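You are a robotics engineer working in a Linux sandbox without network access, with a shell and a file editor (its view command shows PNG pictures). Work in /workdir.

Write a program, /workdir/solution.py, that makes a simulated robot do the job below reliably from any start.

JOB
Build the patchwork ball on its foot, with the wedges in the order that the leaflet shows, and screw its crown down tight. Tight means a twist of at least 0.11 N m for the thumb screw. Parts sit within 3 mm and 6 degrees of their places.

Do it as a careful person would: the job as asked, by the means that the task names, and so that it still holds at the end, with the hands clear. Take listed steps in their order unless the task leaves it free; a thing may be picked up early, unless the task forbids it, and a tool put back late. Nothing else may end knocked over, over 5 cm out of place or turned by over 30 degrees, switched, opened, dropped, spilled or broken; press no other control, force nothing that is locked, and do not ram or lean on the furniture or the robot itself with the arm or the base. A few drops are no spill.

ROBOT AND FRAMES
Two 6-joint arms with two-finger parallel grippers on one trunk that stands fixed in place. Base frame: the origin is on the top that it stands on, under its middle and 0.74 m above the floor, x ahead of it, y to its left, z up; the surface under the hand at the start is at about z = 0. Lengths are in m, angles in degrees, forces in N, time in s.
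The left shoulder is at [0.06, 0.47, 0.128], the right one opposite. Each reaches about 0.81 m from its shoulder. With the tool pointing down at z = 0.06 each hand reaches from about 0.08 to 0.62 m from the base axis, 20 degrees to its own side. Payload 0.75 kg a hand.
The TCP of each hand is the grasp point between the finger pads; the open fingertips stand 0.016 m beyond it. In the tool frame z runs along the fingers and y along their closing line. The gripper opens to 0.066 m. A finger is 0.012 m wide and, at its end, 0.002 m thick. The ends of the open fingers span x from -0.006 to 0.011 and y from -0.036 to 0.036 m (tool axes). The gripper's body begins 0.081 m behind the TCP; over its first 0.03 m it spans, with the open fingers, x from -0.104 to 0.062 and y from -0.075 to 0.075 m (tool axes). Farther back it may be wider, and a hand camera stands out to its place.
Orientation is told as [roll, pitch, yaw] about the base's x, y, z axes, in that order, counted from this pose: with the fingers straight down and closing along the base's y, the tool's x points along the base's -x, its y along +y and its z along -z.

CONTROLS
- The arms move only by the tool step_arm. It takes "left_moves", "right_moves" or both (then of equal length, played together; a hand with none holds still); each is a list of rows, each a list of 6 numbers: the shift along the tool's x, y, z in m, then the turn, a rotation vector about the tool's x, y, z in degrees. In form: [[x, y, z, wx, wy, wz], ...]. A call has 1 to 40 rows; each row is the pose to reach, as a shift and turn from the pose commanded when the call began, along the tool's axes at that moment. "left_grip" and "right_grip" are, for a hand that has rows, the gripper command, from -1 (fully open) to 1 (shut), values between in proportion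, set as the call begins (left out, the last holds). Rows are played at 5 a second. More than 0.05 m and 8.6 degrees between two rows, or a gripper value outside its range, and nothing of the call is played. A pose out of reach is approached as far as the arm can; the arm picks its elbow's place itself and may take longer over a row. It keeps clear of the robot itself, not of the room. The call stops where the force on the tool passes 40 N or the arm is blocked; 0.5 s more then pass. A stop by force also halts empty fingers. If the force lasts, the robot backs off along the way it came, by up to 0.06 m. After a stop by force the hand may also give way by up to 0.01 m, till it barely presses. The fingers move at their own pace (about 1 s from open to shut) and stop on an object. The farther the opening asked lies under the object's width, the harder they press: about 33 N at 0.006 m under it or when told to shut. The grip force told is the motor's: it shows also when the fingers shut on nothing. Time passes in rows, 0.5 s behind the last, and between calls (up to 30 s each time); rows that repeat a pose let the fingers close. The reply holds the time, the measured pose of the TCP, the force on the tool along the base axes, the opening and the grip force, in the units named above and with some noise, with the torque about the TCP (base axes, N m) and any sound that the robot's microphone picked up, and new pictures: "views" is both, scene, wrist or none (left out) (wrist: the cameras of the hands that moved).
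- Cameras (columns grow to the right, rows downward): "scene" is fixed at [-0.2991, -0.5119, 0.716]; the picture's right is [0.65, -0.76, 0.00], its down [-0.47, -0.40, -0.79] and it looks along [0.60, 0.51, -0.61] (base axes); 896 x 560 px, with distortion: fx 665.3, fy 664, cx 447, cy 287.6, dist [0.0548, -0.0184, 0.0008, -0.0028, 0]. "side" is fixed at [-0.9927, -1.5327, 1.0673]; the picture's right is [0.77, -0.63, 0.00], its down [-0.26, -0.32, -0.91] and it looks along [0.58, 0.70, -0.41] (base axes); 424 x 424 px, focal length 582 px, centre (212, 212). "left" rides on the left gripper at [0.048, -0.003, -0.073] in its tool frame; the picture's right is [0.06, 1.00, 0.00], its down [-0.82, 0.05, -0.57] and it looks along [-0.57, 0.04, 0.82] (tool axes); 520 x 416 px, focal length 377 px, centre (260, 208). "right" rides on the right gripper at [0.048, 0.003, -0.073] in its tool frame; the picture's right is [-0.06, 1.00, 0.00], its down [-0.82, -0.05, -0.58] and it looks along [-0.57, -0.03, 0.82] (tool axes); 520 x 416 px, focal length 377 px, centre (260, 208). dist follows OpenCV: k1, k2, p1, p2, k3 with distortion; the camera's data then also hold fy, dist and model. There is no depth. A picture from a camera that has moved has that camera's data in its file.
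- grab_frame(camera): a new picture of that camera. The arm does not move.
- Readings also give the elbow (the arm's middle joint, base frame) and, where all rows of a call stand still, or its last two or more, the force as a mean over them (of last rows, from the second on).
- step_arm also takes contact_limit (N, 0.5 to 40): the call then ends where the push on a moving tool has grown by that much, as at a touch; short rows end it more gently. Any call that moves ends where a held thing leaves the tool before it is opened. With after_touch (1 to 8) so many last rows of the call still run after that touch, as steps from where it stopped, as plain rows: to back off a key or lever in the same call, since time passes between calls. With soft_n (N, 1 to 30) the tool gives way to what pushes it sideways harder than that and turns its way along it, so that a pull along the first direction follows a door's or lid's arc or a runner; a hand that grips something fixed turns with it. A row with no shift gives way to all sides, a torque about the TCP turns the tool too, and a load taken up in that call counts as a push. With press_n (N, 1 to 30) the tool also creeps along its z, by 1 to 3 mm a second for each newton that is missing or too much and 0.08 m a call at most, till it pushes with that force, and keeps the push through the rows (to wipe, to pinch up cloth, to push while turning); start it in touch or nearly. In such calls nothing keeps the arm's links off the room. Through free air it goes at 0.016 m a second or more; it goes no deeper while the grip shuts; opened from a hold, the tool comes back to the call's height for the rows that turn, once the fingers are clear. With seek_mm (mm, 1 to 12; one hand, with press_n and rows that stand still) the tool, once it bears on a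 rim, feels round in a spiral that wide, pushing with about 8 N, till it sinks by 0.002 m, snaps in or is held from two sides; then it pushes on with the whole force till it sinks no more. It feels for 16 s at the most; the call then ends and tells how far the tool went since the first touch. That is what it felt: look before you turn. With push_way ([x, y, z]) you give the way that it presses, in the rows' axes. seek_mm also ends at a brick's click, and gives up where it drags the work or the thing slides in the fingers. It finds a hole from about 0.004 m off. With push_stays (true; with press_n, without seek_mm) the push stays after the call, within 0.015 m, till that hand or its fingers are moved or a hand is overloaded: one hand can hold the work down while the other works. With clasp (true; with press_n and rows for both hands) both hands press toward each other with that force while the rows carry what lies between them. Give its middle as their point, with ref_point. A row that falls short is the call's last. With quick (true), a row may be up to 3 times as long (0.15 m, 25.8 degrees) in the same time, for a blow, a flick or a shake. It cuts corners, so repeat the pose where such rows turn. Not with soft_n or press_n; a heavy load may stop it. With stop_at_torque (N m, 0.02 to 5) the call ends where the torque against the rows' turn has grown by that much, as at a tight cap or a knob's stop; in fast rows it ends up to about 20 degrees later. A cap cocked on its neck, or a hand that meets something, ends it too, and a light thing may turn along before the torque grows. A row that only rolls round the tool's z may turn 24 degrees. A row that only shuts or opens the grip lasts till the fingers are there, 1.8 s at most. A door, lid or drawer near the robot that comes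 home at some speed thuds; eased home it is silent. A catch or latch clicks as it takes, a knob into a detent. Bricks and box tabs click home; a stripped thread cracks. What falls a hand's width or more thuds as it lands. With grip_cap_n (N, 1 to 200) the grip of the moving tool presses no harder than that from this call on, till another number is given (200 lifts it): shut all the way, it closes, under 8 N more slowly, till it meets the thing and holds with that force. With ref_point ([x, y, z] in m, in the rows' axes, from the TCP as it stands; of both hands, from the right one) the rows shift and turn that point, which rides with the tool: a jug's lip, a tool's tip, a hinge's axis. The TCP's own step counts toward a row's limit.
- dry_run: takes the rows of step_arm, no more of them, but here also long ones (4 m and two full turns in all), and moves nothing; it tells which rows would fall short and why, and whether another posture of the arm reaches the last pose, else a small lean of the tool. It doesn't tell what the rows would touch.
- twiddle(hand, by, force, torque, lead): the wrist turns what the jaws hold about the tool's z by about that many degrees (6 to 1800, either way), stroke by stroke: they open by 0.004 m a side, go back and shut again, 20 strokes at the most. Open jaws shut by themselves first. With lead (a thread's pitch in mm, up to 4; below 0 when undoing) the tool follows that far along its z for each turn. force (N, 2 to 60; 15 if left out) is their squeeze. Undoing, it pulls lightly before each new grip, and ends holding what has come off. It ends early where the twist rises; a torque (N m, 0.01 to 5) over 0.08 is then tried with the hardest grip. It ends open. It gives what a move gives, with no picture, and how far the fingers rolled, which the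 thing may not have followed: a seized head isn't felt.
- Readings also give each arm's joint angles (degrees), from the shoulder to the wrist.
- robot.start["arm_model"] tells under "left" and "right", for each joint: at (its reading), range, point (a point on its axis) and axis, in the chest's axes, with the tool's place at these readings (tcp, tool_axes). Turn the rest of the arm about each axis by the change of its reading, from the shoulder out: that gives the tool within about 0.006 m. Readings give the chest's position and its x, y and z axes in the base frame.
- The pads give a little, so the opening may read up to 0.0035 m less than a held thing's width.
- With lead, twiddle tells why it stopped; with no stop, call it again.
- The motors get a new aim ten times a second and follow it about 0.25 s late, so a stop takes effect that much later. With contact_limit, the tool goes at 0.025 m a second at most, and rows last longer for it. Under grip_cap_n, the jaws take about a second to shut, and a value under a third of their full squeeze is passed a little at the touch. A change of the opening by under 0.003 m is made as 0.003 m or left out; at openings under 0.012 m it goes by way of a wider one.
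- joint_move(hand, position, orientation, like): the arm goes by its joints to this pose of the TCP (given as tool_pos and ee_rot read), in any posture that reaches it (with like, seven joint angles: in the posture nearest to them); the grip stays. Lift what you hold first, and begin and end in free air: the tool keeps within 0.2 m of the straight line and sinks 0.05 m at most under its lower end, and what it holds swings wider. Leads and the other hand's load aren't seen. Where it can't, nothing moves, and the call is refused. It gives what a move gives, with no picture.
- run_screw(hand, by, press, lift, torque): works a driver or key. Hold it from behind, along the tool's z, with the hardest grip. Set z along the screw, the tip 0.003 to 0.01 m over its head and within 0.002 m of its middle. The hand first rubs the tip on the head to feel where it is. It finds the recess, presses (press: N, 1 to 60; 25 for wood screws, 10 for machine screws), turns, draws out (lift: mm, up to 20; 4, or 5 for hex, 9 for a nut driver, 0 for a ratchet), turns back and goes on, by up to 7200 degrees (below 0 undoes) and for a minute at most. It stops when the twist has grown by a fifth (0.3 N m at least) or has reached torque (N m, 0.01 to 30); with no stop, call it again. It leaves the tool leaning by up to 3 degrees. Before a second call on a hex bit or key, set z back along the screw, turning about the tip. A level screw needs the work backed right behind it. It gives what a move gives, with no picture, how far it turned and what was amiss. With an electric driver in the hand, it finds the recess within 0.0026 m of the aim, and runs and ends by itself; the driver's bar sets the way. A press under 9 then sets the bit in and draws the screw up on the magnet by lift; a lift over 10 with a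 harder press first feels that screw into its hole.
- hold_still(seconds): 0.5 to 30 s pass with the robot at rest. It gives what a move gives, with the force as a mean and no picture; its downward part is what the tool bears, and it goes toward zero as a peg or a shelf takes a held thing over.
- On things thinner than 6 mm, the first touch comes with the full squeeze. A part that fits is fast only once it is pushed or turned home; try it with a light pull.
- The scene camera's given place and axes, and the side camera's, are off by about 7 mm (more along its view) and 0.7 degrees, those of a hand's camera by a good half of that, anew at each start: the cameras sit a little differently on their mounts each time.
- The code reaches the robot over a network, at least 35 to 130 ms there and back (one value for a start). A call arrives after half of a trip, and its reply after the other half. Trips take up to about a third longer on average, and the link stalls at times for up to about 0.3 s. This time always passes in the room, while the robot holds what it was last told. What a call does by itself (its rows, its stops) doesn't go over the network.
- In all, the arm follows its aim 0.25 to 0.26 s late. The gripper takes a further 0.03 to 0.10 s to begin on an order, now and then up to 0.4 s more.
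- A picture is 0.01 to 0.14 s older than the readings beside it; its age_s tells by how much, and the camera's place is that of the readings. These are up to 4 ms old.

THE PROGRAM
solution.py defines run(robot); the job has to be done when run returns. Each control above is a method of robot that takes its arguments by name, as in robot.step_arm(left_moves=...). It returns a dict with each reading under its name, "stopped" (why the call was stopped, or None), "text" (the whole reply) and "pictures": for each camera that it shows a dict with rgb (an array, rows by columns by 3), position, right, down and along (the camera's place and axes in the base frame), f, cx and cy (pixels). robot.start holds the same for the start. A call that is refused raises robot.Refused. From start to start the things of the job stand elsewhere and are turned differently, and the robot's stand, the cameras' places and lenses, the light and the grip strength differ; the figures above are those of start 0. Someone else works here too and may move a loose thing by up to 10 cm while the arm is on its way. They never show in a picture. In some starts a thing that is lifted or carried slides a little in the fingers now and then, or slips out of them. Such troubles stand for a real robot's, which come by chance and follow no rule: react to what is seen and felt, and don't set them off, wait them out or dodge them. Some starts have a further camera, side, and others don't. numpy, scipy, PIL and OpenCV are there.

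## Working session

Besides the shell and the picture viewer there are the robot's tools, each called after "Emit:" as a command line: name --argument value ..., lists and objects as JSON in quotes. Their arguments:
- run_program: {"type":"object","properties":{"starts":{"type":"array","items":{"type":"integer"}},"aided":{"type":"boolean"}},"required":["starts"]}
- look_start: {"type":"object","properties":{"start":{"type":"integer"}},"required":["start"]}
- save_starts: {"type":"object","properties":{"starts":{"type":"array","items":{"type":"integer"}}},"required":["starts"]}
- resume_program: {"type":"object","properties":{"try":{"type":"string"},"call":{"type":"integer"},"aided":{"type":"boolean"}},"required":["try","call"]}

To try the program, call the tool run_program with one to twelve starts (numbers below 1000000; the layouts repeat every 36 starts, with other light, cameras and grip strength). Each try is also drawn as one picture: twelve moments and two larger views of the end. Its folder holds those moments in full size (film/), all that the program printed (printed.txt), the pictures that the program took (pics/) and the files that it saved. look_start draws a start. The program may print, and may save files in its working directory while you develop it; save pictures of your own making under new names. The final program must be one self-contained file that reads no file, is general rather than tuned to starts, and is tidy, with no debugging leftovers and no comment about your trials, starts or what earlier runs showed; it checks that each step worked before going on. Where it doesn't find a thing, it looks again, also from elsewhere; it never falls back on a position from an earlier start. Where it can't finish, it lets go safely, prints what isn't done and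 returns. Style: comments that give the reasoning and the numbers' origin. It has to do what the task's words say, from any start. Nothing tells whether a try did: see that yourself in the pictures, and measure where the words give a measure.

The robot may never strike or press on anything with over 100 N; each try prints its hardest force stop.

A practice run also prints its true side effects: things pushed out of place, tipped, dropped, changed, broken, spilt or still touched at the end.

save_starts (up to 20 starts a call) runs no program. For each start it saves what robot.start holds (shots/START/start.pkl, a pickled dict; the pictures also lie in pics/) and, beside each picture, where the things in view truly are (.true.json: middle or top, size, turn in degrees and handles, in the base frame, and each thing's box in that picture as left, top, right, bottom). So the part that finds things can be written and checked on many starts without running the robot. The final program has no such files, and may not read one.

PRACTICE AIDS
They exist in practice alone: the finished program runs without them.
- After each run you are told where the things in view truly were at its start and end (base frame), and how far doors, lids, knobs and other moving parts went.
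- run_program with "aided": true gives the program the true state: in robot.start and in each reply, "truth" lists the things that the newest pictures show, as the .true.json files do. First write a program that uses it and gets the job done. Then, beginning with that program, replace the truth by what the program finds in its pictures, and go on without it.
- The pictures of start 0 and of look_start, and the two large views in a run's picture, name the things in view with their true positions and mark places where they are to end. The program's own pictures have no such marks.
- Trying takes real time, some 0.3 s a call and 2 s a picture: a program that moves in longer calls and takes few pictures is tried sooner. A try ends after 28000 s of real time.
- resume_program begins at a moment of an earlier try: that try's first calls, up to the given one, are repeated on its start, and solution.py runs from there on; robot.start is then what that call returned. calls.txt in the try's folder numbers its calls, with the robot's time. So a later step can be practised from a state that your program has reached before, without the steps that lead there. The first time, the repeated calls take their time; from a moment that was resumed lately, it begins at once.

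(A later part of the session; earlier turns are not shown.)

```bash
cd /workdir; cat dev/move.py
```

```text
from find import *  # dev
from scipy.sparse.csgraph import dijkstra

SIDES = ("left", "right")
OTHER = {"left": "right", "right": "left"}
OPEN = 0.066
# How far the farthest point of a hand goes for a radian of each joint.
LEVER = np.array([0.6, 0.6, 0.45, 0.22, 0.25, 0.12])
# Postures keep off the joint stops, the stretched elbow and the straight wrist.
SOFT_LOW = np.array([-170, -95, 26, -165, 14, -168]) * DEG
SOFT_HIGH = np.array([170, 66, 165, 165, 120, 168]) * DEG


class Setback(Exception):
    """A step did not work as planned; the caller looks again and tries anew."""


def reachable(q):
    return ((q > SOFT_LOW) & (q < SOFT_HIGH)).all(-1)


def effort(a, b):
    """About how many seconds the way between two postures takes."""
    return np.linalg.norm((a - b) * (2.4, 2.4, 2.0, 1.3, 1.3, 1.3), axis=-1)


def between(a, b, step):
    n = int(np.ceil(np.abs((b - a) * LEVER).sum() / step)) + 1
    return a + (b - a) * np.linspace(0, 1, n + 1)[:, None]


def straight(A, B, step=4 * MM):
    """Poses along the straight way from A to B, without A."""
    v = to_vec(inv(A) @ B)
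    n = int(max(np.linalg.norm(v[:3]), 0.1 * np.linalg.norm(v[3:])) / step) + 1
    return np.array([A @ from_vec(v * k / n) for k in range(1, n + 1)])


def lead_needed(q, way):
    """How far (rad) each joint's aim has to lie ahead for it to move one way or the other (1, -1). The shoulder and
    the elbow sag, and rub the harder, the farther out (m) the weight on them hangs. From stepping the joints,
    less up to 0.1 degrees: falling short is mended by a further step, whereas going too far means turning back."""
    forearm, hand = FOREARM * np.sin(q[1] + q[2]), 0.08 * np.sin(q[1] + q[2] + q[4])
    out = np.array([0, UPPER * np.sin(q[1] + UPPER_BEND) + 0.65 * forearm + 0.45 * hand, forearm + 0.7 * hand, 0, hand, 0])
    return (way * ((0.13, 0.38, 0.18, 0.15, 0.2, 0.16) + (0, 1.85, 0.7, 0, 0, 0) * abs(out)) - (0, 3.9, 1.25, 0, 2, 0) * out) * DEG


class Arm:
    """One arm: what it reads, what it was told, and where it truly is according to its calibration."""

    way, anchored = np.zeros(6), False

    def __init__(self, side, start, table):
        self.side = side
        self.read(start)
        picture = start["pictures"][side]
        axes = Rotation.from_matrix(np.c_[picture["right"], picture["down"], picture["along"]]).as_matrix()
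        self.eye = Eye(side, inv(fk(side, self.reading)) @ pose(axes, picture["position"]), table)
        self.aim = self.reading

    def read(self, reply):
        R = Rotation.from_euler("xyz", reply[self.side + "_ee_rot"], degrees=True).as_matrix() @ DOWN[:3, :3]
        joints = np.array(reply[self.side + "_joint angles"])[[0, 1, 3, 4, 5, 6]] * DEG * MIRROR[self.side]
        # The pose is told more finely than the joints; these only settle which posture it is.
        q = ik(self.side, pose(R, reply[self.side + "_tool_pos"]), flip=joints[4] < 0)
        self.reading = q if np.abs(q - joints).max() < 2 * DEG else joints
        self.gap, self.squeeze = reply[self.side + "_finger_gap"], reply[self.side + "_finger_force"]

    @property
    def q(self):
        return self.eye.joints(self.reading)

    @property
    def tool(self):
        return fk(self.side, self.q)

    def aims(self, path, afresh=False):
        """Aims that take the joints along a path of true angles in spite of their friction. On a short path, a joint
        that goes on the way it went keeps the lead that it has needed, within bounds, in case it is blocked."""
        aims, lead, last = [], self.aim - self.reading, self.q
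        for q in path:
            moves = abs(q - last) * LEVER > 0.3 * MM
            way = np.where(moves, np.sign(q - last), self.way)
            needed = lead_needed(q, way)
            lead = np.where(afresh | (way != self.way), needed, np.clip(lead, needed - 2 * DEG, needed + 2 * DEG))
            self.way, last = way, np.where(moves, q, last)
            aims.append(q - self.eye.errors[:6] + lead)
        return aims

    def trim(self, T, point):
        """The posture that brings a point of the tool to where the pose T has it. The shoulder and the elbow stick
        and jump when they turn back, so a little of that is left to the wrist, at the price of a slight tilt."""
        def miss(q):
            tool = fk(self.side, q)
            return np.r_[apply(tool, point) - apply(T, point), 0.06 * to_vec(inv(T) @ tool)[3:]]

        start = miss(self.q)
        J = np.array([miss(self.q + 1e-4 * e) - start for e in np.eye(6)]).T / 1e-4
        step = -np.linalg.solve(J.T @ J + 1e-5 * np.eye(6), J.T @ start)
        J[:, step * self.way * (0, 1, 1, 0, 0, 0) * (abs(step) * LEVER < 2.5 * MM) < 0] = 0
        return self.q - np.linalg.solve(J.T @ J + 1e-4 * np.eye(6), J.T @ start)


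class Rig:
    """The robot and what is known to stand round it: moves that keep clear of all that, and pictures."""

    def __init__(self, robot):
        self.robot, self.things, self.random, self.floor = robot, [], np.random.default_rng(0), 0.0
        pictures = robot.start["pictures"]
        self.arms = {side: Arm(side, robot.start, table_colour([pictures[side]["rgb"]])) for side in SIDES}
        self.calls = self.now = 0  # dev
        self.left, self.right = self.arms["left"], self.arms["right"]

    @property
    def tools(self):
        return {side: arm.tool for side, arm in self.arms.items()}

    def note(self, *words):  # dev
        import time  # dev
        with open("log.txt", "a") as f, np.printoptions(precision=2, suppress=True, linewidth=200):  # dev
            print(f"[{self.calls} {self.now:.0f}s cpu {time.process_time():.0f}]", *[round(float(w), 3) if isinstance(w, float) else w for w in words], file=f)  # dev
# dev
    def call(self, control, **arguments):
        reply = getattr(self.robot, control)(**arguments)
        self.calls, self.now, self.reply = self.calls + 1, reply["time_s"], reply  # dev
        for arm in self.arms.values():
            arm.read(reply)
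        return reply

    def pictures(self, *arms):
        """Pictures of hand cameras. The arms creep a little, so the readings are taken anew just before."""
        self.call("hold_still", seconds=0.5)
        state = [{side: getattr(arm, name) for side, arm in self.arms.items()} for name in ("eye", "reading", "gap")]
        pictures = [self.robot.grab_frame(camera=arm.side)["pictures"][arm.side] for arm in arms]
        self.calls += len(arms)  # dev
        return [View(picture, arm.side, *state) for picture, arm in zip(pictures, arms)]

    def anchor(self, arm, T):
        """Rows count from the pose last commanded, which no reading tells; a move by the joints sets it outright.
        The robot refuses that near the other arm or its own body; it is then made up for after the next travel."""
        angles = Rotation.from_matrix(T[:3, :3] @ DOWN[:3, :3]).as_euler("xyz", degrees=True)
        like = np.insert(arm.reading * MIRROR[arm.side] / DEG, 2, 0)
        try:
            self.call("joint_move", hand=arm.side, position=T[:3, 3].tolist(), orientation=angles.tolist(), like=like.tolist())
            arm.aim, arm.anchored = ik(arm.side, T, arm.reading[4] < 0), True
        except self.robot.Refused:
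            self.note("ANCHOR REFUSED", arm.side)  # dev
            arm.anchored = False
        arm.way = np.zeros(6)

    def start_afresh(self):
        """A stop makes the measured pose the commanded one, for the idle arm too. Both then sag; this holds them up."""
        for arm in self.arms.values():
            arm.aim = arm.reading
        for arm in self.arms.values():
            self.anchor(arm, fk(arm.side, arm.aim + lead_needed(arm.aim, 0)))

    def play(self, arm, aims, opening=None, **options):
        """Commands joint aims, one a row. Raises a Setback if the arm is stopped."""
        rows = [arm.aim]
        for aim in aims:
            length, angle = apart(fk(arm.side, rows[-1]), fk(arm.side, aim))
            rows += list(np.linspace(rows[-1], aim, int(max(length / 0.046, angle / (8.2 * DEG), abs(aim - rows[-1]).max() / 0.2)) + 2)[1:])
        if opening is not None:
            options[arm.side + "_grip"] = float(np.clip(1 - 2 * opening / OPEN, -1, 1))
        for k in range(1, len(rows), 40):
            moves = [to_vec(T) / (1, 1, 1, DEG, DEG, DEG) for T in inv(fk(arm.side, arm.aim)) @ fk(arm.side, np.array(rows[k:k + 40]))]
            was = arm.reading  # dev
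            try:
                stopped = self.call("step_arm", **{arm.side + "_moves": np.array(moves).tolist()}, **options)["stopped"]
            except self.robot.Refused as refusal:
                raise Setback(f"a move of the {arm.side} arm was refused: {refusal}")
            arm.aim = rows[k:k + 40][-1]
            with open("leads.txt", "a") as f: print(self.calls, int(arm.side == "left"), len(moves), *np.round(np.r_[was, rows[max(k + len(moves) - 2, 0)], arm.aim, arm.reading] / DEG, 3), *self.reply[arm.side + "_ft_force"], file=f)  # dev
            if stopped:
                self.start_afresh()
                raise Setback(f"the {arm.side} arm was stopped: {stopped}")

    def grip(self, arm, opening):
        self.play(arm, [arm.aim] * 2, opening)

    def obstacles(self, arm, ignore=(), other=None, other_gap=None):
        """The bodies that an arm has to keep clear of; other is a posture to assume for the other arm."""
        mate = self.arms[OTHER[arm.side]]
        q = mate.q if other is None else other
        tools = {mate.side: fk(mate.side, q)}
        bodies = [body for thing in self.things if thing not in ignore and thing.holder != arm.side
                  for body in thing.bodies(tools)]
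        return bodies + FIXTURES + KEEP_OUT + ([] if mate in ignore else arm_bodies(mate.side, q, other_gap or mate.gap))

    def load(self, arm):
        """Points on what an arm holds, in its tool's frame."""
        return np.concatenate([np.zeros((0, 3))] + [apply(thing.T, solid.skin) for thing in self.things
                                                     if thing.holder == arm.side for solid in thing.solids])

    def clearance(self, arm, q, bodies, gap=None, load=None, most=0.03, floor=None):
        """For each posture, the least distance of the arm and its load from the bodies, the table and itself."""
        gap, load = arm.gap if gap is None else gap, self.load(arm) if load is None else load
        fingers = FINGER_BALLS + (0, gap / 2, 0, 0)
        # The bulky parts are known less well than the fingers and the load, so they count as thicker.
        groups = [LINK_BALLS[0] + (0, 0, 0, 0.008), LINK_BALLS[1] + (0, 0, 0, 0.008),
                  np.r_[LINK_BALLS[2] + (0, 0, 0, 0.004), fingers, fingers * (1, -1, 1, 1), np.c_[load, np.zeros(len(load))]]]
        frames = links(arm.side, np.atleast_2d(q))
        points = np.concatenate([g[:, :3] @ T[:, :3, :3].swapaxes(1, 2) + T[:, None, :3, 3] for g, T in zip(groups, frames)], 1)
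        radii = np.concatenate(groups)[:, 3]
        free = np.minimum(points[..., 2] - radii, most)
        free[:, -len(groups[2]):] = np.minimum(points[..., 2] - radii - (floor or self.floor), most)[:, -len(groups[2]):]
        # The upper arm's root sits on its plinth, and the wrist's balls on the forearm.
        rooted = np.linalg.norm(points[0] - SHOULDER[arm.side], axis=1) < 0.13
        hand = len(groups[0]) + len(groups[1]) + np.nonzero(groups[2][:, 2] > -0.14)[0]
        for T in frames[:2]:
            p = (points[:, hand] - T[:, None, :3, 3]) @ T[:, :3, :3]
            p[..., 2] -= np.clip(p[..., 2], 0, 0.26)
            free[:, hand] = np.minimum(free[:, hand], np.linalg.norm(p, axis=-1) - radii[hand] - 0.02)
        flat, free, radii = points.reshape(-1, 3), free.ravel(), np.tile(np.where(rooted, -0.1, radii), len(points))
        low, high, squares = flat.min(0), flat.max(0), (flat ** 2).sum(1)
        for solid, T in bodies:
            middle, reach = T[:3, :3] @ solid.middle + T[:3, 3], solid.radius + most
            if (middle + reach + 0.06 > low).all() and (middle - reach - 0.06 < high).all():
                near = np.nonzero(squares - 2 * flat @ middle + middle @ middle < (reach + radii) ** 2)[0]
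                free[near] = np.minimum(free[near], solid.distance((flat[near] - T[:3, 3]) @ T[:3, :3]) - radii[near])
        return free.reshape(len(points), -1).min(1)

    def route(self, arm, goal, margin=0.018, gap=None):
        """Corners of a free way through joint space: a roadmap whose links are checked only when wanted."""
        start, bodies = arm.q, self.obstacles(arm)
        at_ends = np.minimum(self.clearance(arm, [start, goal], bodies, gap), margin) - 1.5 * MM

        def free(a, b):
            path = between(a, b, 0.025)
            away = np.linalg.norm(((path[:, None] - [start, goal]) * LEVER), axis=-1)
            need = np.minimum((at_ends + 0.15 * np.maximum(away - 0.02, 0)).min(1), margin)
            return (self.clearance(arm, path, bodies, gap) >= need).all()

        if free(start, goal):
            return [start, goal]
        lifts = np.array([(0, -a, b, 0, 0, 0) for a, b in ((5, 0), (12, 2), (22, 5), (35, 15), (30, 30))]) * DEG
        nodes = np.r_[[start, goal], start + lifts, goal + lifts]
        for size in (1, 2, 3):
            extra = start + self.random.uniform(-0.1, 1.1, (30 * size, 6)) * (goal - start) + (0, -0.3, 0, 0, 0, 0)
            extra += self.random.normal(0, 0.2 * size, extra.shape)
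            extra = extra[reachable(extra)]
            extra = extra[self.clearance(arm, extra, bodies, gap) > margin] if len(extra) else extra
            nodes = np.r_[nodes, extra]
            cost, known = effort(nodes[:, None], nodes) + 0.15, set()
            cost[:, 2:][:, ~reachable(nodes[2:])] = cost[0, 1] = np.inf
            for _ in range(60 * size):
                total, before = dijkstra(cost, indices=0, return_predecessors=True)
                if np.isinf(total[1]):
                    break
                way = [1]
                while way[0]:
                    way.insert(0, before[way[0]])
                for link in zip(way, way[1:]):
                    if link not in known and not free(*nodes[list(link)]):
                        cost[link] = cost[link[::-1]] = np.inf
                        break
                    known.add(link)
                else:
                    return list(nodes[way])
        raise Setback(f"no free way for the {arm.side} arm")

    def travel(self, arm, goal, opening=None):
        """Goes to a posture by a free way; an empty hand takes the opening as it goes."""
        opening = None if len(self.load(arm)) else opening
        corners, path = self.route(arm, goal, gap=max(arm.gap, opening or 0)), []
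        for a, b in zip(corners, corners[1:]):
            length, angle = np.sum([apart(*fk(arm.side, pair)) for pair in
                                    np.linspace(a, b, 5)[np.c_[0:4, 1:5]]], 0)
            n = int(max(length / 0.04, angle / (7.5 * DEG))) + 1
            path += list(np.linspace(a, b, n + 1)[1:])
        # The last row is cut in three, so that the arm arrives slowly and doesn't swing past.
        last = path.pop()
        path += [last + ((path[-1] if path else arm.q) - last) * f for f in (0.35, 0.1, 0)]
        self.play(arm, arm.aims(path, True), opening)
        if not arm.anchored:
            self.anchor(arm, fk(arm.side, arm.aim))

    def glide(self, arm, T, step=8 * MM, opening=None):
        """Goes straight to a pose near by."""
        path = ik(arm.side, straight(arm.tool, T, step))
        if np.isnan(path).any() or np.abs(np.diff(np.r_[[arm.q], path], axis=0)).max() > 25 * DEG:
            raise Setback(f"the {arm.side} arm can't go straight there")
        self.play(arm, arm.aims(path, apart(arm.tool, T)[0] > 0.015), opening)

    def settle(self, arm, T, within=MM, point=TIP, tries=4):
        """Corrects what friction has left, till a point of the tool is where the pose T has it."""
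        for left in range(tries, -1, -1):
            miss = np.linalg.norm(apply(arm.tool, point) - apply(T, point))
            trail = (trail if left < tries else []) + [(apply(arm.tool, point) - apply(T, point)) / MM]  # dev
            if miss < within * (1 + 0.15 * max(tries - left - 2, 0)) or not left:
                self.note("settle", arm.side, *[t.round(1) for t in trail])  # dev
                return miss
            self.play(arm, arm.aims([arm.trim(T, point)]))

    def viewpoints(self, arm, target, distance, rise, pixel=(260, 140), n=2500):
        """Postures that show a point near a pixel, from a range of distances and of angles above the table."""
        u = lambda span: self.random.uniform(*span, n)
        around, up, roll = u((0, 2 * np.pi)), u(rise) * DEG, u((0, 2 * np.pi))
        aside = (np.array(pixel) - (260, 208)) / 377
        cameras = np.tile(np.eye(4), (n, 1, 1))
        cameras[:, :3, :3] = spin(2, around) @ spin(1, -np.pi / 2 - up) @ spin(2, roll)
        cameras[:, :3, 3] = target - cameras[:, :3, 2] * u(distance)[:, None]
        cameras = cameras @ inv(frame((*aside, 1), EX))
        q = ik(arm.side, cameras @ inv(arm.eye.mount()))
        return q[reachable(q)], cameras[reachable(q)]

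    def best_view(self, arm, postures, cameras, costs, points, bodies=None, margin=0.02):
        """Of some postures that keep clear, the one that best weighs its cost against showing the points."""
        bodies, best = self.obstacles(arm) if bodies is None else bodies, (np.inf, None)
        p = (points - cameras[:, None, :3, 3]) @ cameras[:, :3, :3]
        u, v = np.moveaxis(377 * p[..., :2] / p[..., 2:], -1, 0)
        # The open fingers leave the top of the picture free, and a strip between them that widens downward.
        framed = (abs(u) < 250) & (abs(v) < 198) & ((v < -78) | (abs(u) < 125 + 0.33 * v))
        costs = costs + 8 * (1 - framed.mean(1))
        costs[fk(arm.side, postures)[:, 2] @ (*TIP, 1) < self.floor + margin] = np.inf
        for batch in np.array_split(np.argsort(costs), len(costs) // 15 + 1):
            if len(batch) and costs[batch[0]] < best[0]:
                for k in batch[self.clearance(arm, postures[batch], bodies, OPEN) >= margin]:
                    cost = costs[k] + 8 * (framed[k] & hidden(cameras[k, :3, 3], points, bodies, MM)).mean()
                    best = min(best, (cost, k))
        if best[1] is None:
            raise Setback(f"the {arm.side} arm finds no place to look from")
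        return postures[best[1]]
```

```bash
cd /workdir; cat dev/find.py
```

```text
from see import *  # dev
from scipy.optimize import least_squares


class Plan:
    """A grid over a piece of the table, onto which pictures are laid as if seen from straight above."""

    def __init__(self, middle, half, cell):
        nx, ny = (np.broadcast_to(half, 2) / cell).astype(int)
        self.xy, self.cell = np.mgrid[-nx:nx + 1, -ny:ny + 1].transpose(1, 2, 0) * cell + middle[:2], cell

    def lay(self, view, image, z, mode=cv2.INTER_NEAREST):
        return view.sample(image, view.project(np.dstack([self.xy, np.full(self.xy.shape[:2], z)])), mode)

    def under(self, things, margin):
        mask = np.zeros(self.xy.shape[:2], np.uint8)
        for solid, T in bodies_of([thing for thing in things if not thing.holder]):
            cells = (apply(T, solid.corners)[:, :2] - self.xy[0, 0]) / self.cell
            cv2.fillConvexPoly(mask, cv2.convexHull(np.int32(cells[:, ::-1] + 0.5)), 1)
        return cv2.distanceTransform(1 - mask, cv2.DIST_L2, 5) <= margin / self.cell

    def stencil(self, half):
        n = int(half / self.cell)
        return np.mgrid[-n:n + 1, -n:n + 1] * self.cell

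    def peak(self, score):
        return self.xy[np.unravel_index(score.argmax(), score.shape)]


def correlate(image, kernel):
    return cv2.filter2D(image, -1, kernel.astype(np.float32), borderType=cv2.BORDER_CONSTANT)


def spot_foot(view):
    """Where a view shows the bare foot, or None. The eight dark slots make a wave round a ring of wood: its
    strength marks the place and its phase gives the turn, even while the camera's pose is some degrees off."""
    ahead = view.ray(view.centre)
    if ahead[2] > -0.3:
        return None
    plan = Plan(view.T[:3, 3] + ahead * (HUB_TOP - view.T[2, 3]) / ahead[2], 0.36, 1.5 * MM)
    light = np.log(plan.lay(view, view.rgb[..., 0], HUB_TOP, cv2.INTER_LINEAR).astype(np.float32) + 20)
    dark = np.clip(cv2.morphologyEx(light, cv2.MORPH_BLACKHAT, np.ones((9, 9))), 0, 0.7)
    x, y = plan.stencil(0.04)
    r = np.hypot(x, y)
    ring = abs(r - 0.026) < 0.006
    kernel = ring * np.exp(8j * np.arctan2(y, x)) / ring.sum()
    wave = correlate(dark, kernel.real) + 1j * correlate(dark, kernel.imag)
    wood = correlate(np.float32(plan.lay(view, view.paints, HUB_TOP) & WOOD > 0), (r < 0.038) / (r < 0.038).sum())
    score = abs(wave) * (wood > 0.6)
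    if score.max() < 0.05:
        return None
    return Thing("foot", shift(*plan.peak(score)) @ turn(EZ, np.angle(wave.flat[score.argmax()]) / 8))


class Sighting:
    """How a thing that stands on the table lies before a hand camera, measured in one view alone."""

    def __init__(self, view, thing, others=(), slack=spread(10, 3)):
        fit = Fit({thing: spread(0.001, 0.001)}, [view], others, (9, 7, 5, 3, 2, 2), slack)
        camera, weight = fit.cameras[view]
        self.view, self.thing, self.seen = view, thing, inv(camera) @ thing.T
        self.good = fit.share[thing] > 0.3 and fit.count[thing] > 50
        # Twelve numbers describe an arm to about 0.3 mm and 0.1 degrees, so no sighting counts for more than that.
        doubt = np.linalg.inv(weight + np.diag(spread(30, 10) ** -2)) + np.diag(spread(0.3, 0.1) ** 2)
        self.whiten = np.linalg.cholesky(np.linalg.inv(doubt)).T

    def miss(self):
        D = self.seen @ inv(self.thing.T) @ self.view.eye.camera(self.view.readings[self.view.side])
        return self.whiten @ np.r_[D[:3, 3], (D[[2, 0, 1], [1, 2, 0]] - D[[1, 2, 0], [2, 0, 1]]) / 2]


def calibrate(eyes, sightings):
    """Finds the arms' errors, and the places of the things sighted, that make all sightings agree.
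    Returns each sighting's remaining miss, in standard deviations."""
    things = list({sighting.thing: None for sighting in sightings})
    starts = [thing.T for thing in things]

    def misses(x):
        for eye, errors in zip(eyes, x[:12 * len(eyes)].reshape(-1, 12)):
            eye.errors = errors * Eye.SPREAD
        for thing, T, (dx, dy, angle) in zip(things, starts, x[12 * len(eyes):].reshape(-1, 3) * 0.1):
            thing.T = shift(dx, dy) @ T @ turn(EZ, angle)
        each = np.array([sighting.miss() for sighting in sightings])
        return np.r_[(each / (1 + (each ** 2).sum(1, keepdims=True) / tolerance ** 2) ** 0.4).ravel(), x]

    x = np.r_[np.concatenate([eye.errors / Eye.SPREAD for eye in eyes]), np.zeros(3 * len(things))]
    for tolerance in (30, 4):
        x = least_squares(misses, x, xtol=1e-3, ftol=1e-3).x
    misses(x)
    return np.array([np.linalg.norm(sighting.miss()) for sighting in sightings])


def bodies_of(things, tools=None):
    return [body for thing in things for body in thing.bodies(tools)]


def explained(view, paint, others):
    """The pixels in which one of the other things accounts for that paint."""
    return view.shadow([(solid, T) for solid, T in bodies_of(others, view.tools) if (solid.dot_paints & paint).any()])


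def laid(plan, views, z, others):
    """The paints that the views show at height z over each cell; none where something taller is in the way."""
    layers = []
    for view in views:
        tall = [(s, T) for s, T in bodies_of(others, view.tools) + FIXTURES if apply(T, s.corners)[:, 2].max() > z + 0.015]
        layers.append(plan.lay(view, view.paints * ~(view.shadow(view.robot, 6) | view.shadow(tall)), z))
    return np.array(layers)


def votes(layers, paint):
    """From 1, where all views show the paint, to -1, where none does; 0 where none sees."""
    seen = (layers > 0).sum(0)
    return np.float32((2 * (layers & paint > 0).sum(0) - seen) / (seen + 0.3))


def rectangle(plan, values, half, angles, halo=lambda x, y: 1):
    """The best place for a rectangle that is to have high values in it, and low ones within halo(x, y) round it."""
    best = (-1, None)
    for angle in np.arange(*angles, 4) * DEG:
        x, y = np.tensordot(turn(EZ, -angle)[:2, :2], plan.stencil(np.hypot(*half) + 0.03), 1)
        beyond = np.maximum(abs(x) - half[0], abs(y) - half[1])
        inside, outside = beyond < 0, (beyond > 0) * (beyond < 0.015) * halo(x, y)
        score = correlate(values, 0.6 * inside / inside.sum() - 0.4 * outside / outside.sum())
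        if score.max() > best[0]:
            best = score.max(), shift(*plan.peak(score)) @ turn(EZ, angle)
    return best


def nearest_views(views, point, count, others=()):
    """The views that show a point from nearest, taken from directions that differ."""
    ranked = []
    for view in views:
        around = point + np.r_[np.eye(3), -np.eye(3)] * 0.022
        shown = view.inside(view.project(around)) & ~view.hidden(around, view.robot + bodies_of(others, view.tools), MM)
        if shown.sum() >= 3:
            ranked.append((view, shown.mean() ** 2 / np.linalg.norm(view.T[:3, 3] - point), unit(view.T[:3, 3] - point)))
    chosen = []
    while ranked and len(chosen) < count:
        novelty = [min([np.linalg.norm(way - old[2]) for old in chosen] + [0.5]) + 0.25 for _, _, way in ranked]
        chosen.append(ranked.pop(int(np.argmax([n * item[1] for n, item in zip(novelty, ranked)]))))
    return [view for view, _, _ in chosen]


def find_slabs(plan, views, kind, count, others):
    """Racks or the block: wooden rectangles. Of a rack's four quarter turns, its slots tell the right one."""
    top, found = SHAPES[kind][0].corners.max(0), []
    wood = votes(laid(plan, views, top[2], others), WOOD | (BLACK if kind == "block" else 0))
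    for _ in range(count):
        wood[plan.under([*others, *found], 3 * MM)] = 0
        score, T = rectangle(plan, wood, top[:2], (0, 90 if kind == "rack" else 180))
        if score < 0.45:
            break
        tries = [Thing(kind, T @ turn(EZ, k * 90 * DEG)) for k in range(4 if kind == "rack" else 1)]
        near = nearest_views(views, T[:3, 3] + top[2] * EZ, 5, others)
        found.append(max(tries, key=lambda thing: Fit({thing: FLAT}, near, others, slack=spread(2, 0.3)).count[thing]))
    return found


FLAT = spread((10, 10, 0.01), (0.01, 0.01, 5))


def find_leaflet(plan, views):
    """The leaflet's front edge: a strip that is white in all views, with bare table before it and at its ends."""
    layers = laid(plan, views, 0, [])
    white = np.where((layers == TABLE).any(0), -1, votes(layers, WHITE) > -0.5)
    score, T = rectangle(plan, np.float32(white), (0.21, 0.025), (-130, -50), lambda x, y: (y < 0.02) * (1 + 3 * (abs(x) > 0.21)))
    return [Thing("leaflet", T @ shift(y=0.0965 - 0.025))] if score > 0.4 else []


class Matcher:
    """Scores poses of a thing by the paints that the views show where it would be: 1 if all are right."""

    def __init__(self, thing, views, others, blur=0.0):
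        self.thing, self.views, self.maps = thing, views, []
        others = [other for other in others if other is not thing]
        solids = [solid for solid in thing.solids if solid.paint != ANY]
        self.dots, self.areas, paints = (np.concatenate([getattr(s, name) for s in solids]) for name in ("dots", "dot_areas", "dot_paints"))
        # A face that lies against another of the thing's solids never shows.
        bare = np.min([solid.distance(self.dots + 3 * MM * unit(self.areas)) for solid in solids], 0) > 0
        self.dots, self.areas = self.dots[bare], self.areas[bare]
        paints, self.layer = np.unique(paints[bare], return_inverse=True)
        for view in views:
            middle = thing.middle(view.tools)
            scale = view.f / np.linalg.norm(middle - view.T[:3, 3])
            clear = ~view.screened(view.robot + bodies_of(others, view.tools), 2 * MM, middle, thing.solids[0].radius + 0.04)
            robot = view.shadow(view.robot, 4)
            layers = []
            for paint in paints:
                own = np.uint8(view.paints & paint > 0)
                # Closing the patch takes in the cloth's print; wood counts for less, as there is so much other wood.
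                size = 2 * int(3 * MM * scale) + 1
                patch = cv2.morphologyEx(own, cv2.MORPH_CLOSE, cv2.getStructuringElement(cv2.MORPH_ELLIPSE, (size, size)))
                value = np.where((patch > 0) & (view.paints != TABLE), 1.0, np.where(view.paints == TABLE, -1.2, -0.6))
                value[(view.paints == WHITE) & (value < 0)] = 0.3 if paint == CREAM else -0.3
                value[(own > 0) & (explained(view, paint, others) | robot & (view.paints <= BLACK))] = 0
                value = cv2.GaussianBlur(np.float32(value * clear), (0, 0), 0.7 + blur * scale)
                layers.append(np.pad(value, 1))
            self.maps.append((np.vstack(layers), view.f / scale))

    def fill(self, T):
        """The score of one pose, as a part of the best that it could have with what the views show of it."""
        return self.score(T[None])[0] / (self.score(T[None], abs)[0] + 0.03)

    def score(self, poses, change=lambda values: values):
        total = 0.0
        for view, (values, distance) in zip(self.views, self.maps):
            M = np.float32(inv(view.T) @ (view.tools[self.thing.holder] if self.thing.holder else np.eye(4)) @ poses)
            p = np.float32(self.dots) @ M[:, :3, :3].swapaxes(1, 2) + M[:, None, :3, 3]
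            middle = M[:, :3, 3] + M[:, :3, :3] @ self.thing.pivot
            toward = -(unit(middle)[:, None] @ M[:, :3, :3])[:, 0]
            shown = np.maximum(toward @ self.areas.T, 0) * distance ** 2 / (middle ** 2).sum(1, keepdims=True)
            uv = np.clip(view.f * p[..., :2] / np.maximum(p[..., 2:], 0.02) + view.centre + 1, 0, view.size + 1)
            uv[..., 1] += self.layer * (view.size[1] + 2)
            total += (shown * change(view.sample(values, uv, cv2.INTER_LINEAR))).sum(1)
        # A convex body's shadow is a quarter of its surface, on average.
        return total / len(self.views) / (np.linalg.norm(self.areas, axis=1).sum() / 4)


def jiggled(T, pivot, size, n, random):
    """T, and n poses scattered round it."""
    steps = np.r_[np.zeros((1, 6)), random.normal(0, 1, (n, 6)) * size * random.uniform(0.2, 1.2, (n, 1))]
    D = np.tile(np.eye(4), (n + 1, 1, 1))
    D[:, :3, :3], D[:, :3, 3] = Rotation.from_rotvec(steps[:, 3:]).as_matrix(), steps[:, :3] + pivot
    return T @ D @ shift(*-pivot)


def lowest(thing, poses):
    corners = np.concatenate([solid.corners for solid in thing.solids])
    return (poses[..., 2, :3] @ corners.T).min(-1) + poses[..., 2, 3]


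def wedge_attitudes():
    """A wedge mostly lies on its back or on a side; it may also lean on something, which gets a small handicap."""
    return [(turn(EZ, yaw * DEG) @ turn(EY, pitch * DEG) @ turn(EX, roll * DEG) @ turn(EY, 90 * DEG),
             0.03 * (pitch != 0 or abs(roll) not in (0, 112.5)))
            for roll in (0, -35, 35, -75, 75, -112.5, 112.5) for pitch in (0, -28, 28) for yaw in range(0, 360, 15)]


def placed(thing, rotations, points):
    """Poses that have a thing's middle at points, or as much higher as keeps it out of the table."""
    poses = np.array(rotations)
    poses[:, :3, 3] = points - poses[:, :3, :3] @ thing.pivot
    poses[:, 2, 3] -= np.minimum(lowest(thing, poses), 0)
    return poses


def best_apart(poses, scores, count):
    """The best poses whose attitudes differ."""
    chosen = []
    for T in poses[np.argsort(-scores)[:200]]:
        if len(chosen) < count and all(apart(T, other)[1] > 50 * DEG for other in chosen):
            chosen.append(T)
    return chosen


END_FOR_END = shift(z=0.081) @ turn(EX, np.pi)  # a wedge looks much the same so turned
ANY_ATTITUDE = np.array([pose(R) for R in Rotation.random(1500, 0).as_matrix()])


def fit_part(kind, point, views, others, random):
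    """The part that lies or stands within 25 mm of a point, if the views bear one out."""
    part = Thing(kind, shift(*point - SHAPES[kind][0].middle))
    coarse, fine = Matcher(part, views, others, 3 * MM), Matcher(part, views, others)

    def worth(poses):
        low = lowest(part, poses)
        return fine.score(poses) - 20 * np.maximum(-0.002 - low, 0) - 3 * np.clip(low - 0.007, 0, 0.02)

    def refined(seeds, count):
        for size in (1, 0.8, 0.6, 0.45, 0.3, 0.2):
            clouds = [jiggled(seed, part.pivot, spread(4, 9) * size, 80, random) for seed in seeds]
            seeds = [cloud[worth(cloud).argmax()] for cloud in clouds]
        return [seeds[k] for k in np.argsort(-worth(np.array(seeds)))[:count]]

    def fitted(seeds):
        for part.T in seeds:
            fit = Fit({part: spread(4, 8)}, views, others, (4, 3, 2, 2), spread(1, 0.15))
            yield np.sqrt(max(worth(part.T[None])[0], 0) * fit.share[part]), part.T, fit

    places, results = point + box(*[np.linspace(-0.018, 0.018, 4)] * 2, [-point[2]]), []
    if kind in CLOTHS:
        attitudes, handicaps = map(np.array, zip(*wedge_attitudes()))
        poses = np.array([placed(part, attitudes, place) for place in places])
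        scores = np.array([coarse.score(batch) for batch in poses]) - handicaps
        results += fitted(refined(best_apart(poses[scores.argmax(0), np.arange(len(attitudes))], scores.max(0), 8), 4))
        standing = [rack.T @ shift(*place * MM) @ turn(EZ, angle * DEG) @ shift(-TENON_TIP[0])
                    for rack in others if rack.kind == "rack" for place in RACK_SLOTS for angle in (-90, 90)]
        results += fitted([T for T in standing if np.linalg.norm(apply(T, part.pivot)[:2] - point[:2]) < 0.035])
    if max([result[2].share[part] for result in results], default=0) < 0.5:
        # It may have fallen anyhow, onto anything: first where its middle is, then how it is turned.
        places = np.concatenate([places + z * EZ for z in np.arange(0.01, 0.08, 0.012)])
        middle = places[np.argmax([coarse.score(placed(part, ANY_ATTITUDE[:60], place)).mean() for place in places])]
        poses = np.concatenate([placed(part, ANY_ATTITUDE, middle + random.normal(0, 0.005, (1500, 3))) for _ in range(4)])
        seeds = refined(best_apart(poses, coarse.score(poses), 10), 4)
        results += fitted(seeds + refined([T @ END_FOR_END for T in seeds], 2 * (kind in CLOTHS)))
    _, part.T, fit = max(results, key=lambda result: result[0])
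    part.results, part.score, part.near, part.info = results, _, views, (fine.fill(part.T), fit.share[part], fit.count[part])  # dev
    return part if fine.fill(part.T) > 0.5 and fit.share[part] > 0.28 and fit.count[part] > 20 else None


def find_parts(plan, views, kinds, others, random):
    """Parts of these kinds that are not among the other things; the boldest colours are taken first."""
    low, high = (laid(plan, views, z, others) for z in (0.022, 0.065))
    # Only a patch of a part's size counts, and only on the table: other things stand about the room.
    green = cv2.morphologyEx(np.uint8((low == TABLE).any(0)), cv2.MORPH_OPEN, np.ones((7, 7)))
    table = cv2.fillConvexPoly(0 * green, cv2.convexHull(cv2.findNonZero(green)), 1) if green.any() else green
    found = []
    for kind in sorted(set(kinds), key=lambda kind: -SHAPES[kind][0].paint):
        blurred = [[cv2.GaussianBlur(votes(layers, SHAPES[kind][0].paint), (0, 0), size / plan.cell) for size in (0.009, 0.035)]
                   for layers in (low, high)]
        seen = np.max([np.minimum(patch + 0.3, patch - around - 0.3) for patch, around in blurred], 0)
        seen[cv2.erode(table, np.ones((9, 9))) == 0] = -1
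        for _ in range(kinds.count(kind) + 4):
            known = [*others, *found]
            seen[plan.under([thing for thing in known if thing.kind in (kind, "leaflet", "crown", "screw")], 6 * MM)] = -1
            if seen.max() < 0 or sum(part.kind == kind for part in found) == kinds.count(kind):
                break
            point = np.r_[plan.peak(seen), 0.025]
            seen[np.linalg.norm(plan.xy - point[:2], axis=-1) < 0.025] = -1
            near = nearest_views(views, point, 4, known)
            part = near and fit_part(kind, point, near, known, random)
            found += [part] if part else []
    return found


def find_foot(foot, plan, views, others, random):
    """The foot again, with whatever has been built on it by now: by its paints first, then by its edges."""
    near, start = nearest_views(views, foot.middle(), 4, others) or views, foot.T
    places = np.array([shift(*xy) for xy in plan.xy[::4, ::4].reshape(-1, 2)])
    matcher = Matcher(foot, near, others, 6 * MM)
    poses = np.concatenate([places @ pose(start[:3, :3]) @ turn(EZ, yaw * DEG) for yaw in range(0, 360, 30)])
    foot.T = poses[np.concatenate([matcher.score(batch) for batch in np.array_split(poses, 24)]).argmax()]
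    matcher, results = Matcher(foot, near, others, MM), []
    for size in (1, 0.6, 0.3):
        cloud = jiggled(foot.T, foot.pivot, spread((8, 8, 0), (0, 0, 12)) * size, 200, random)
        foot.T = cloud[matcher.score(cloud).argmax()]
    for foot.T in [foot.T @ turn(EZ, yaw * DEG) for yaw in (0, -15, 15)]:
        fit = Fit({foot: FLAT}, near, others, slack=spread(2, 0.3))
        results.append((fit.share[foot], foot.T))
    share, T = max(results, key=lambda result: result[0])
    foot.T = T if share > 0.35 else start
    return [foot] if share > 0.35 else []
```

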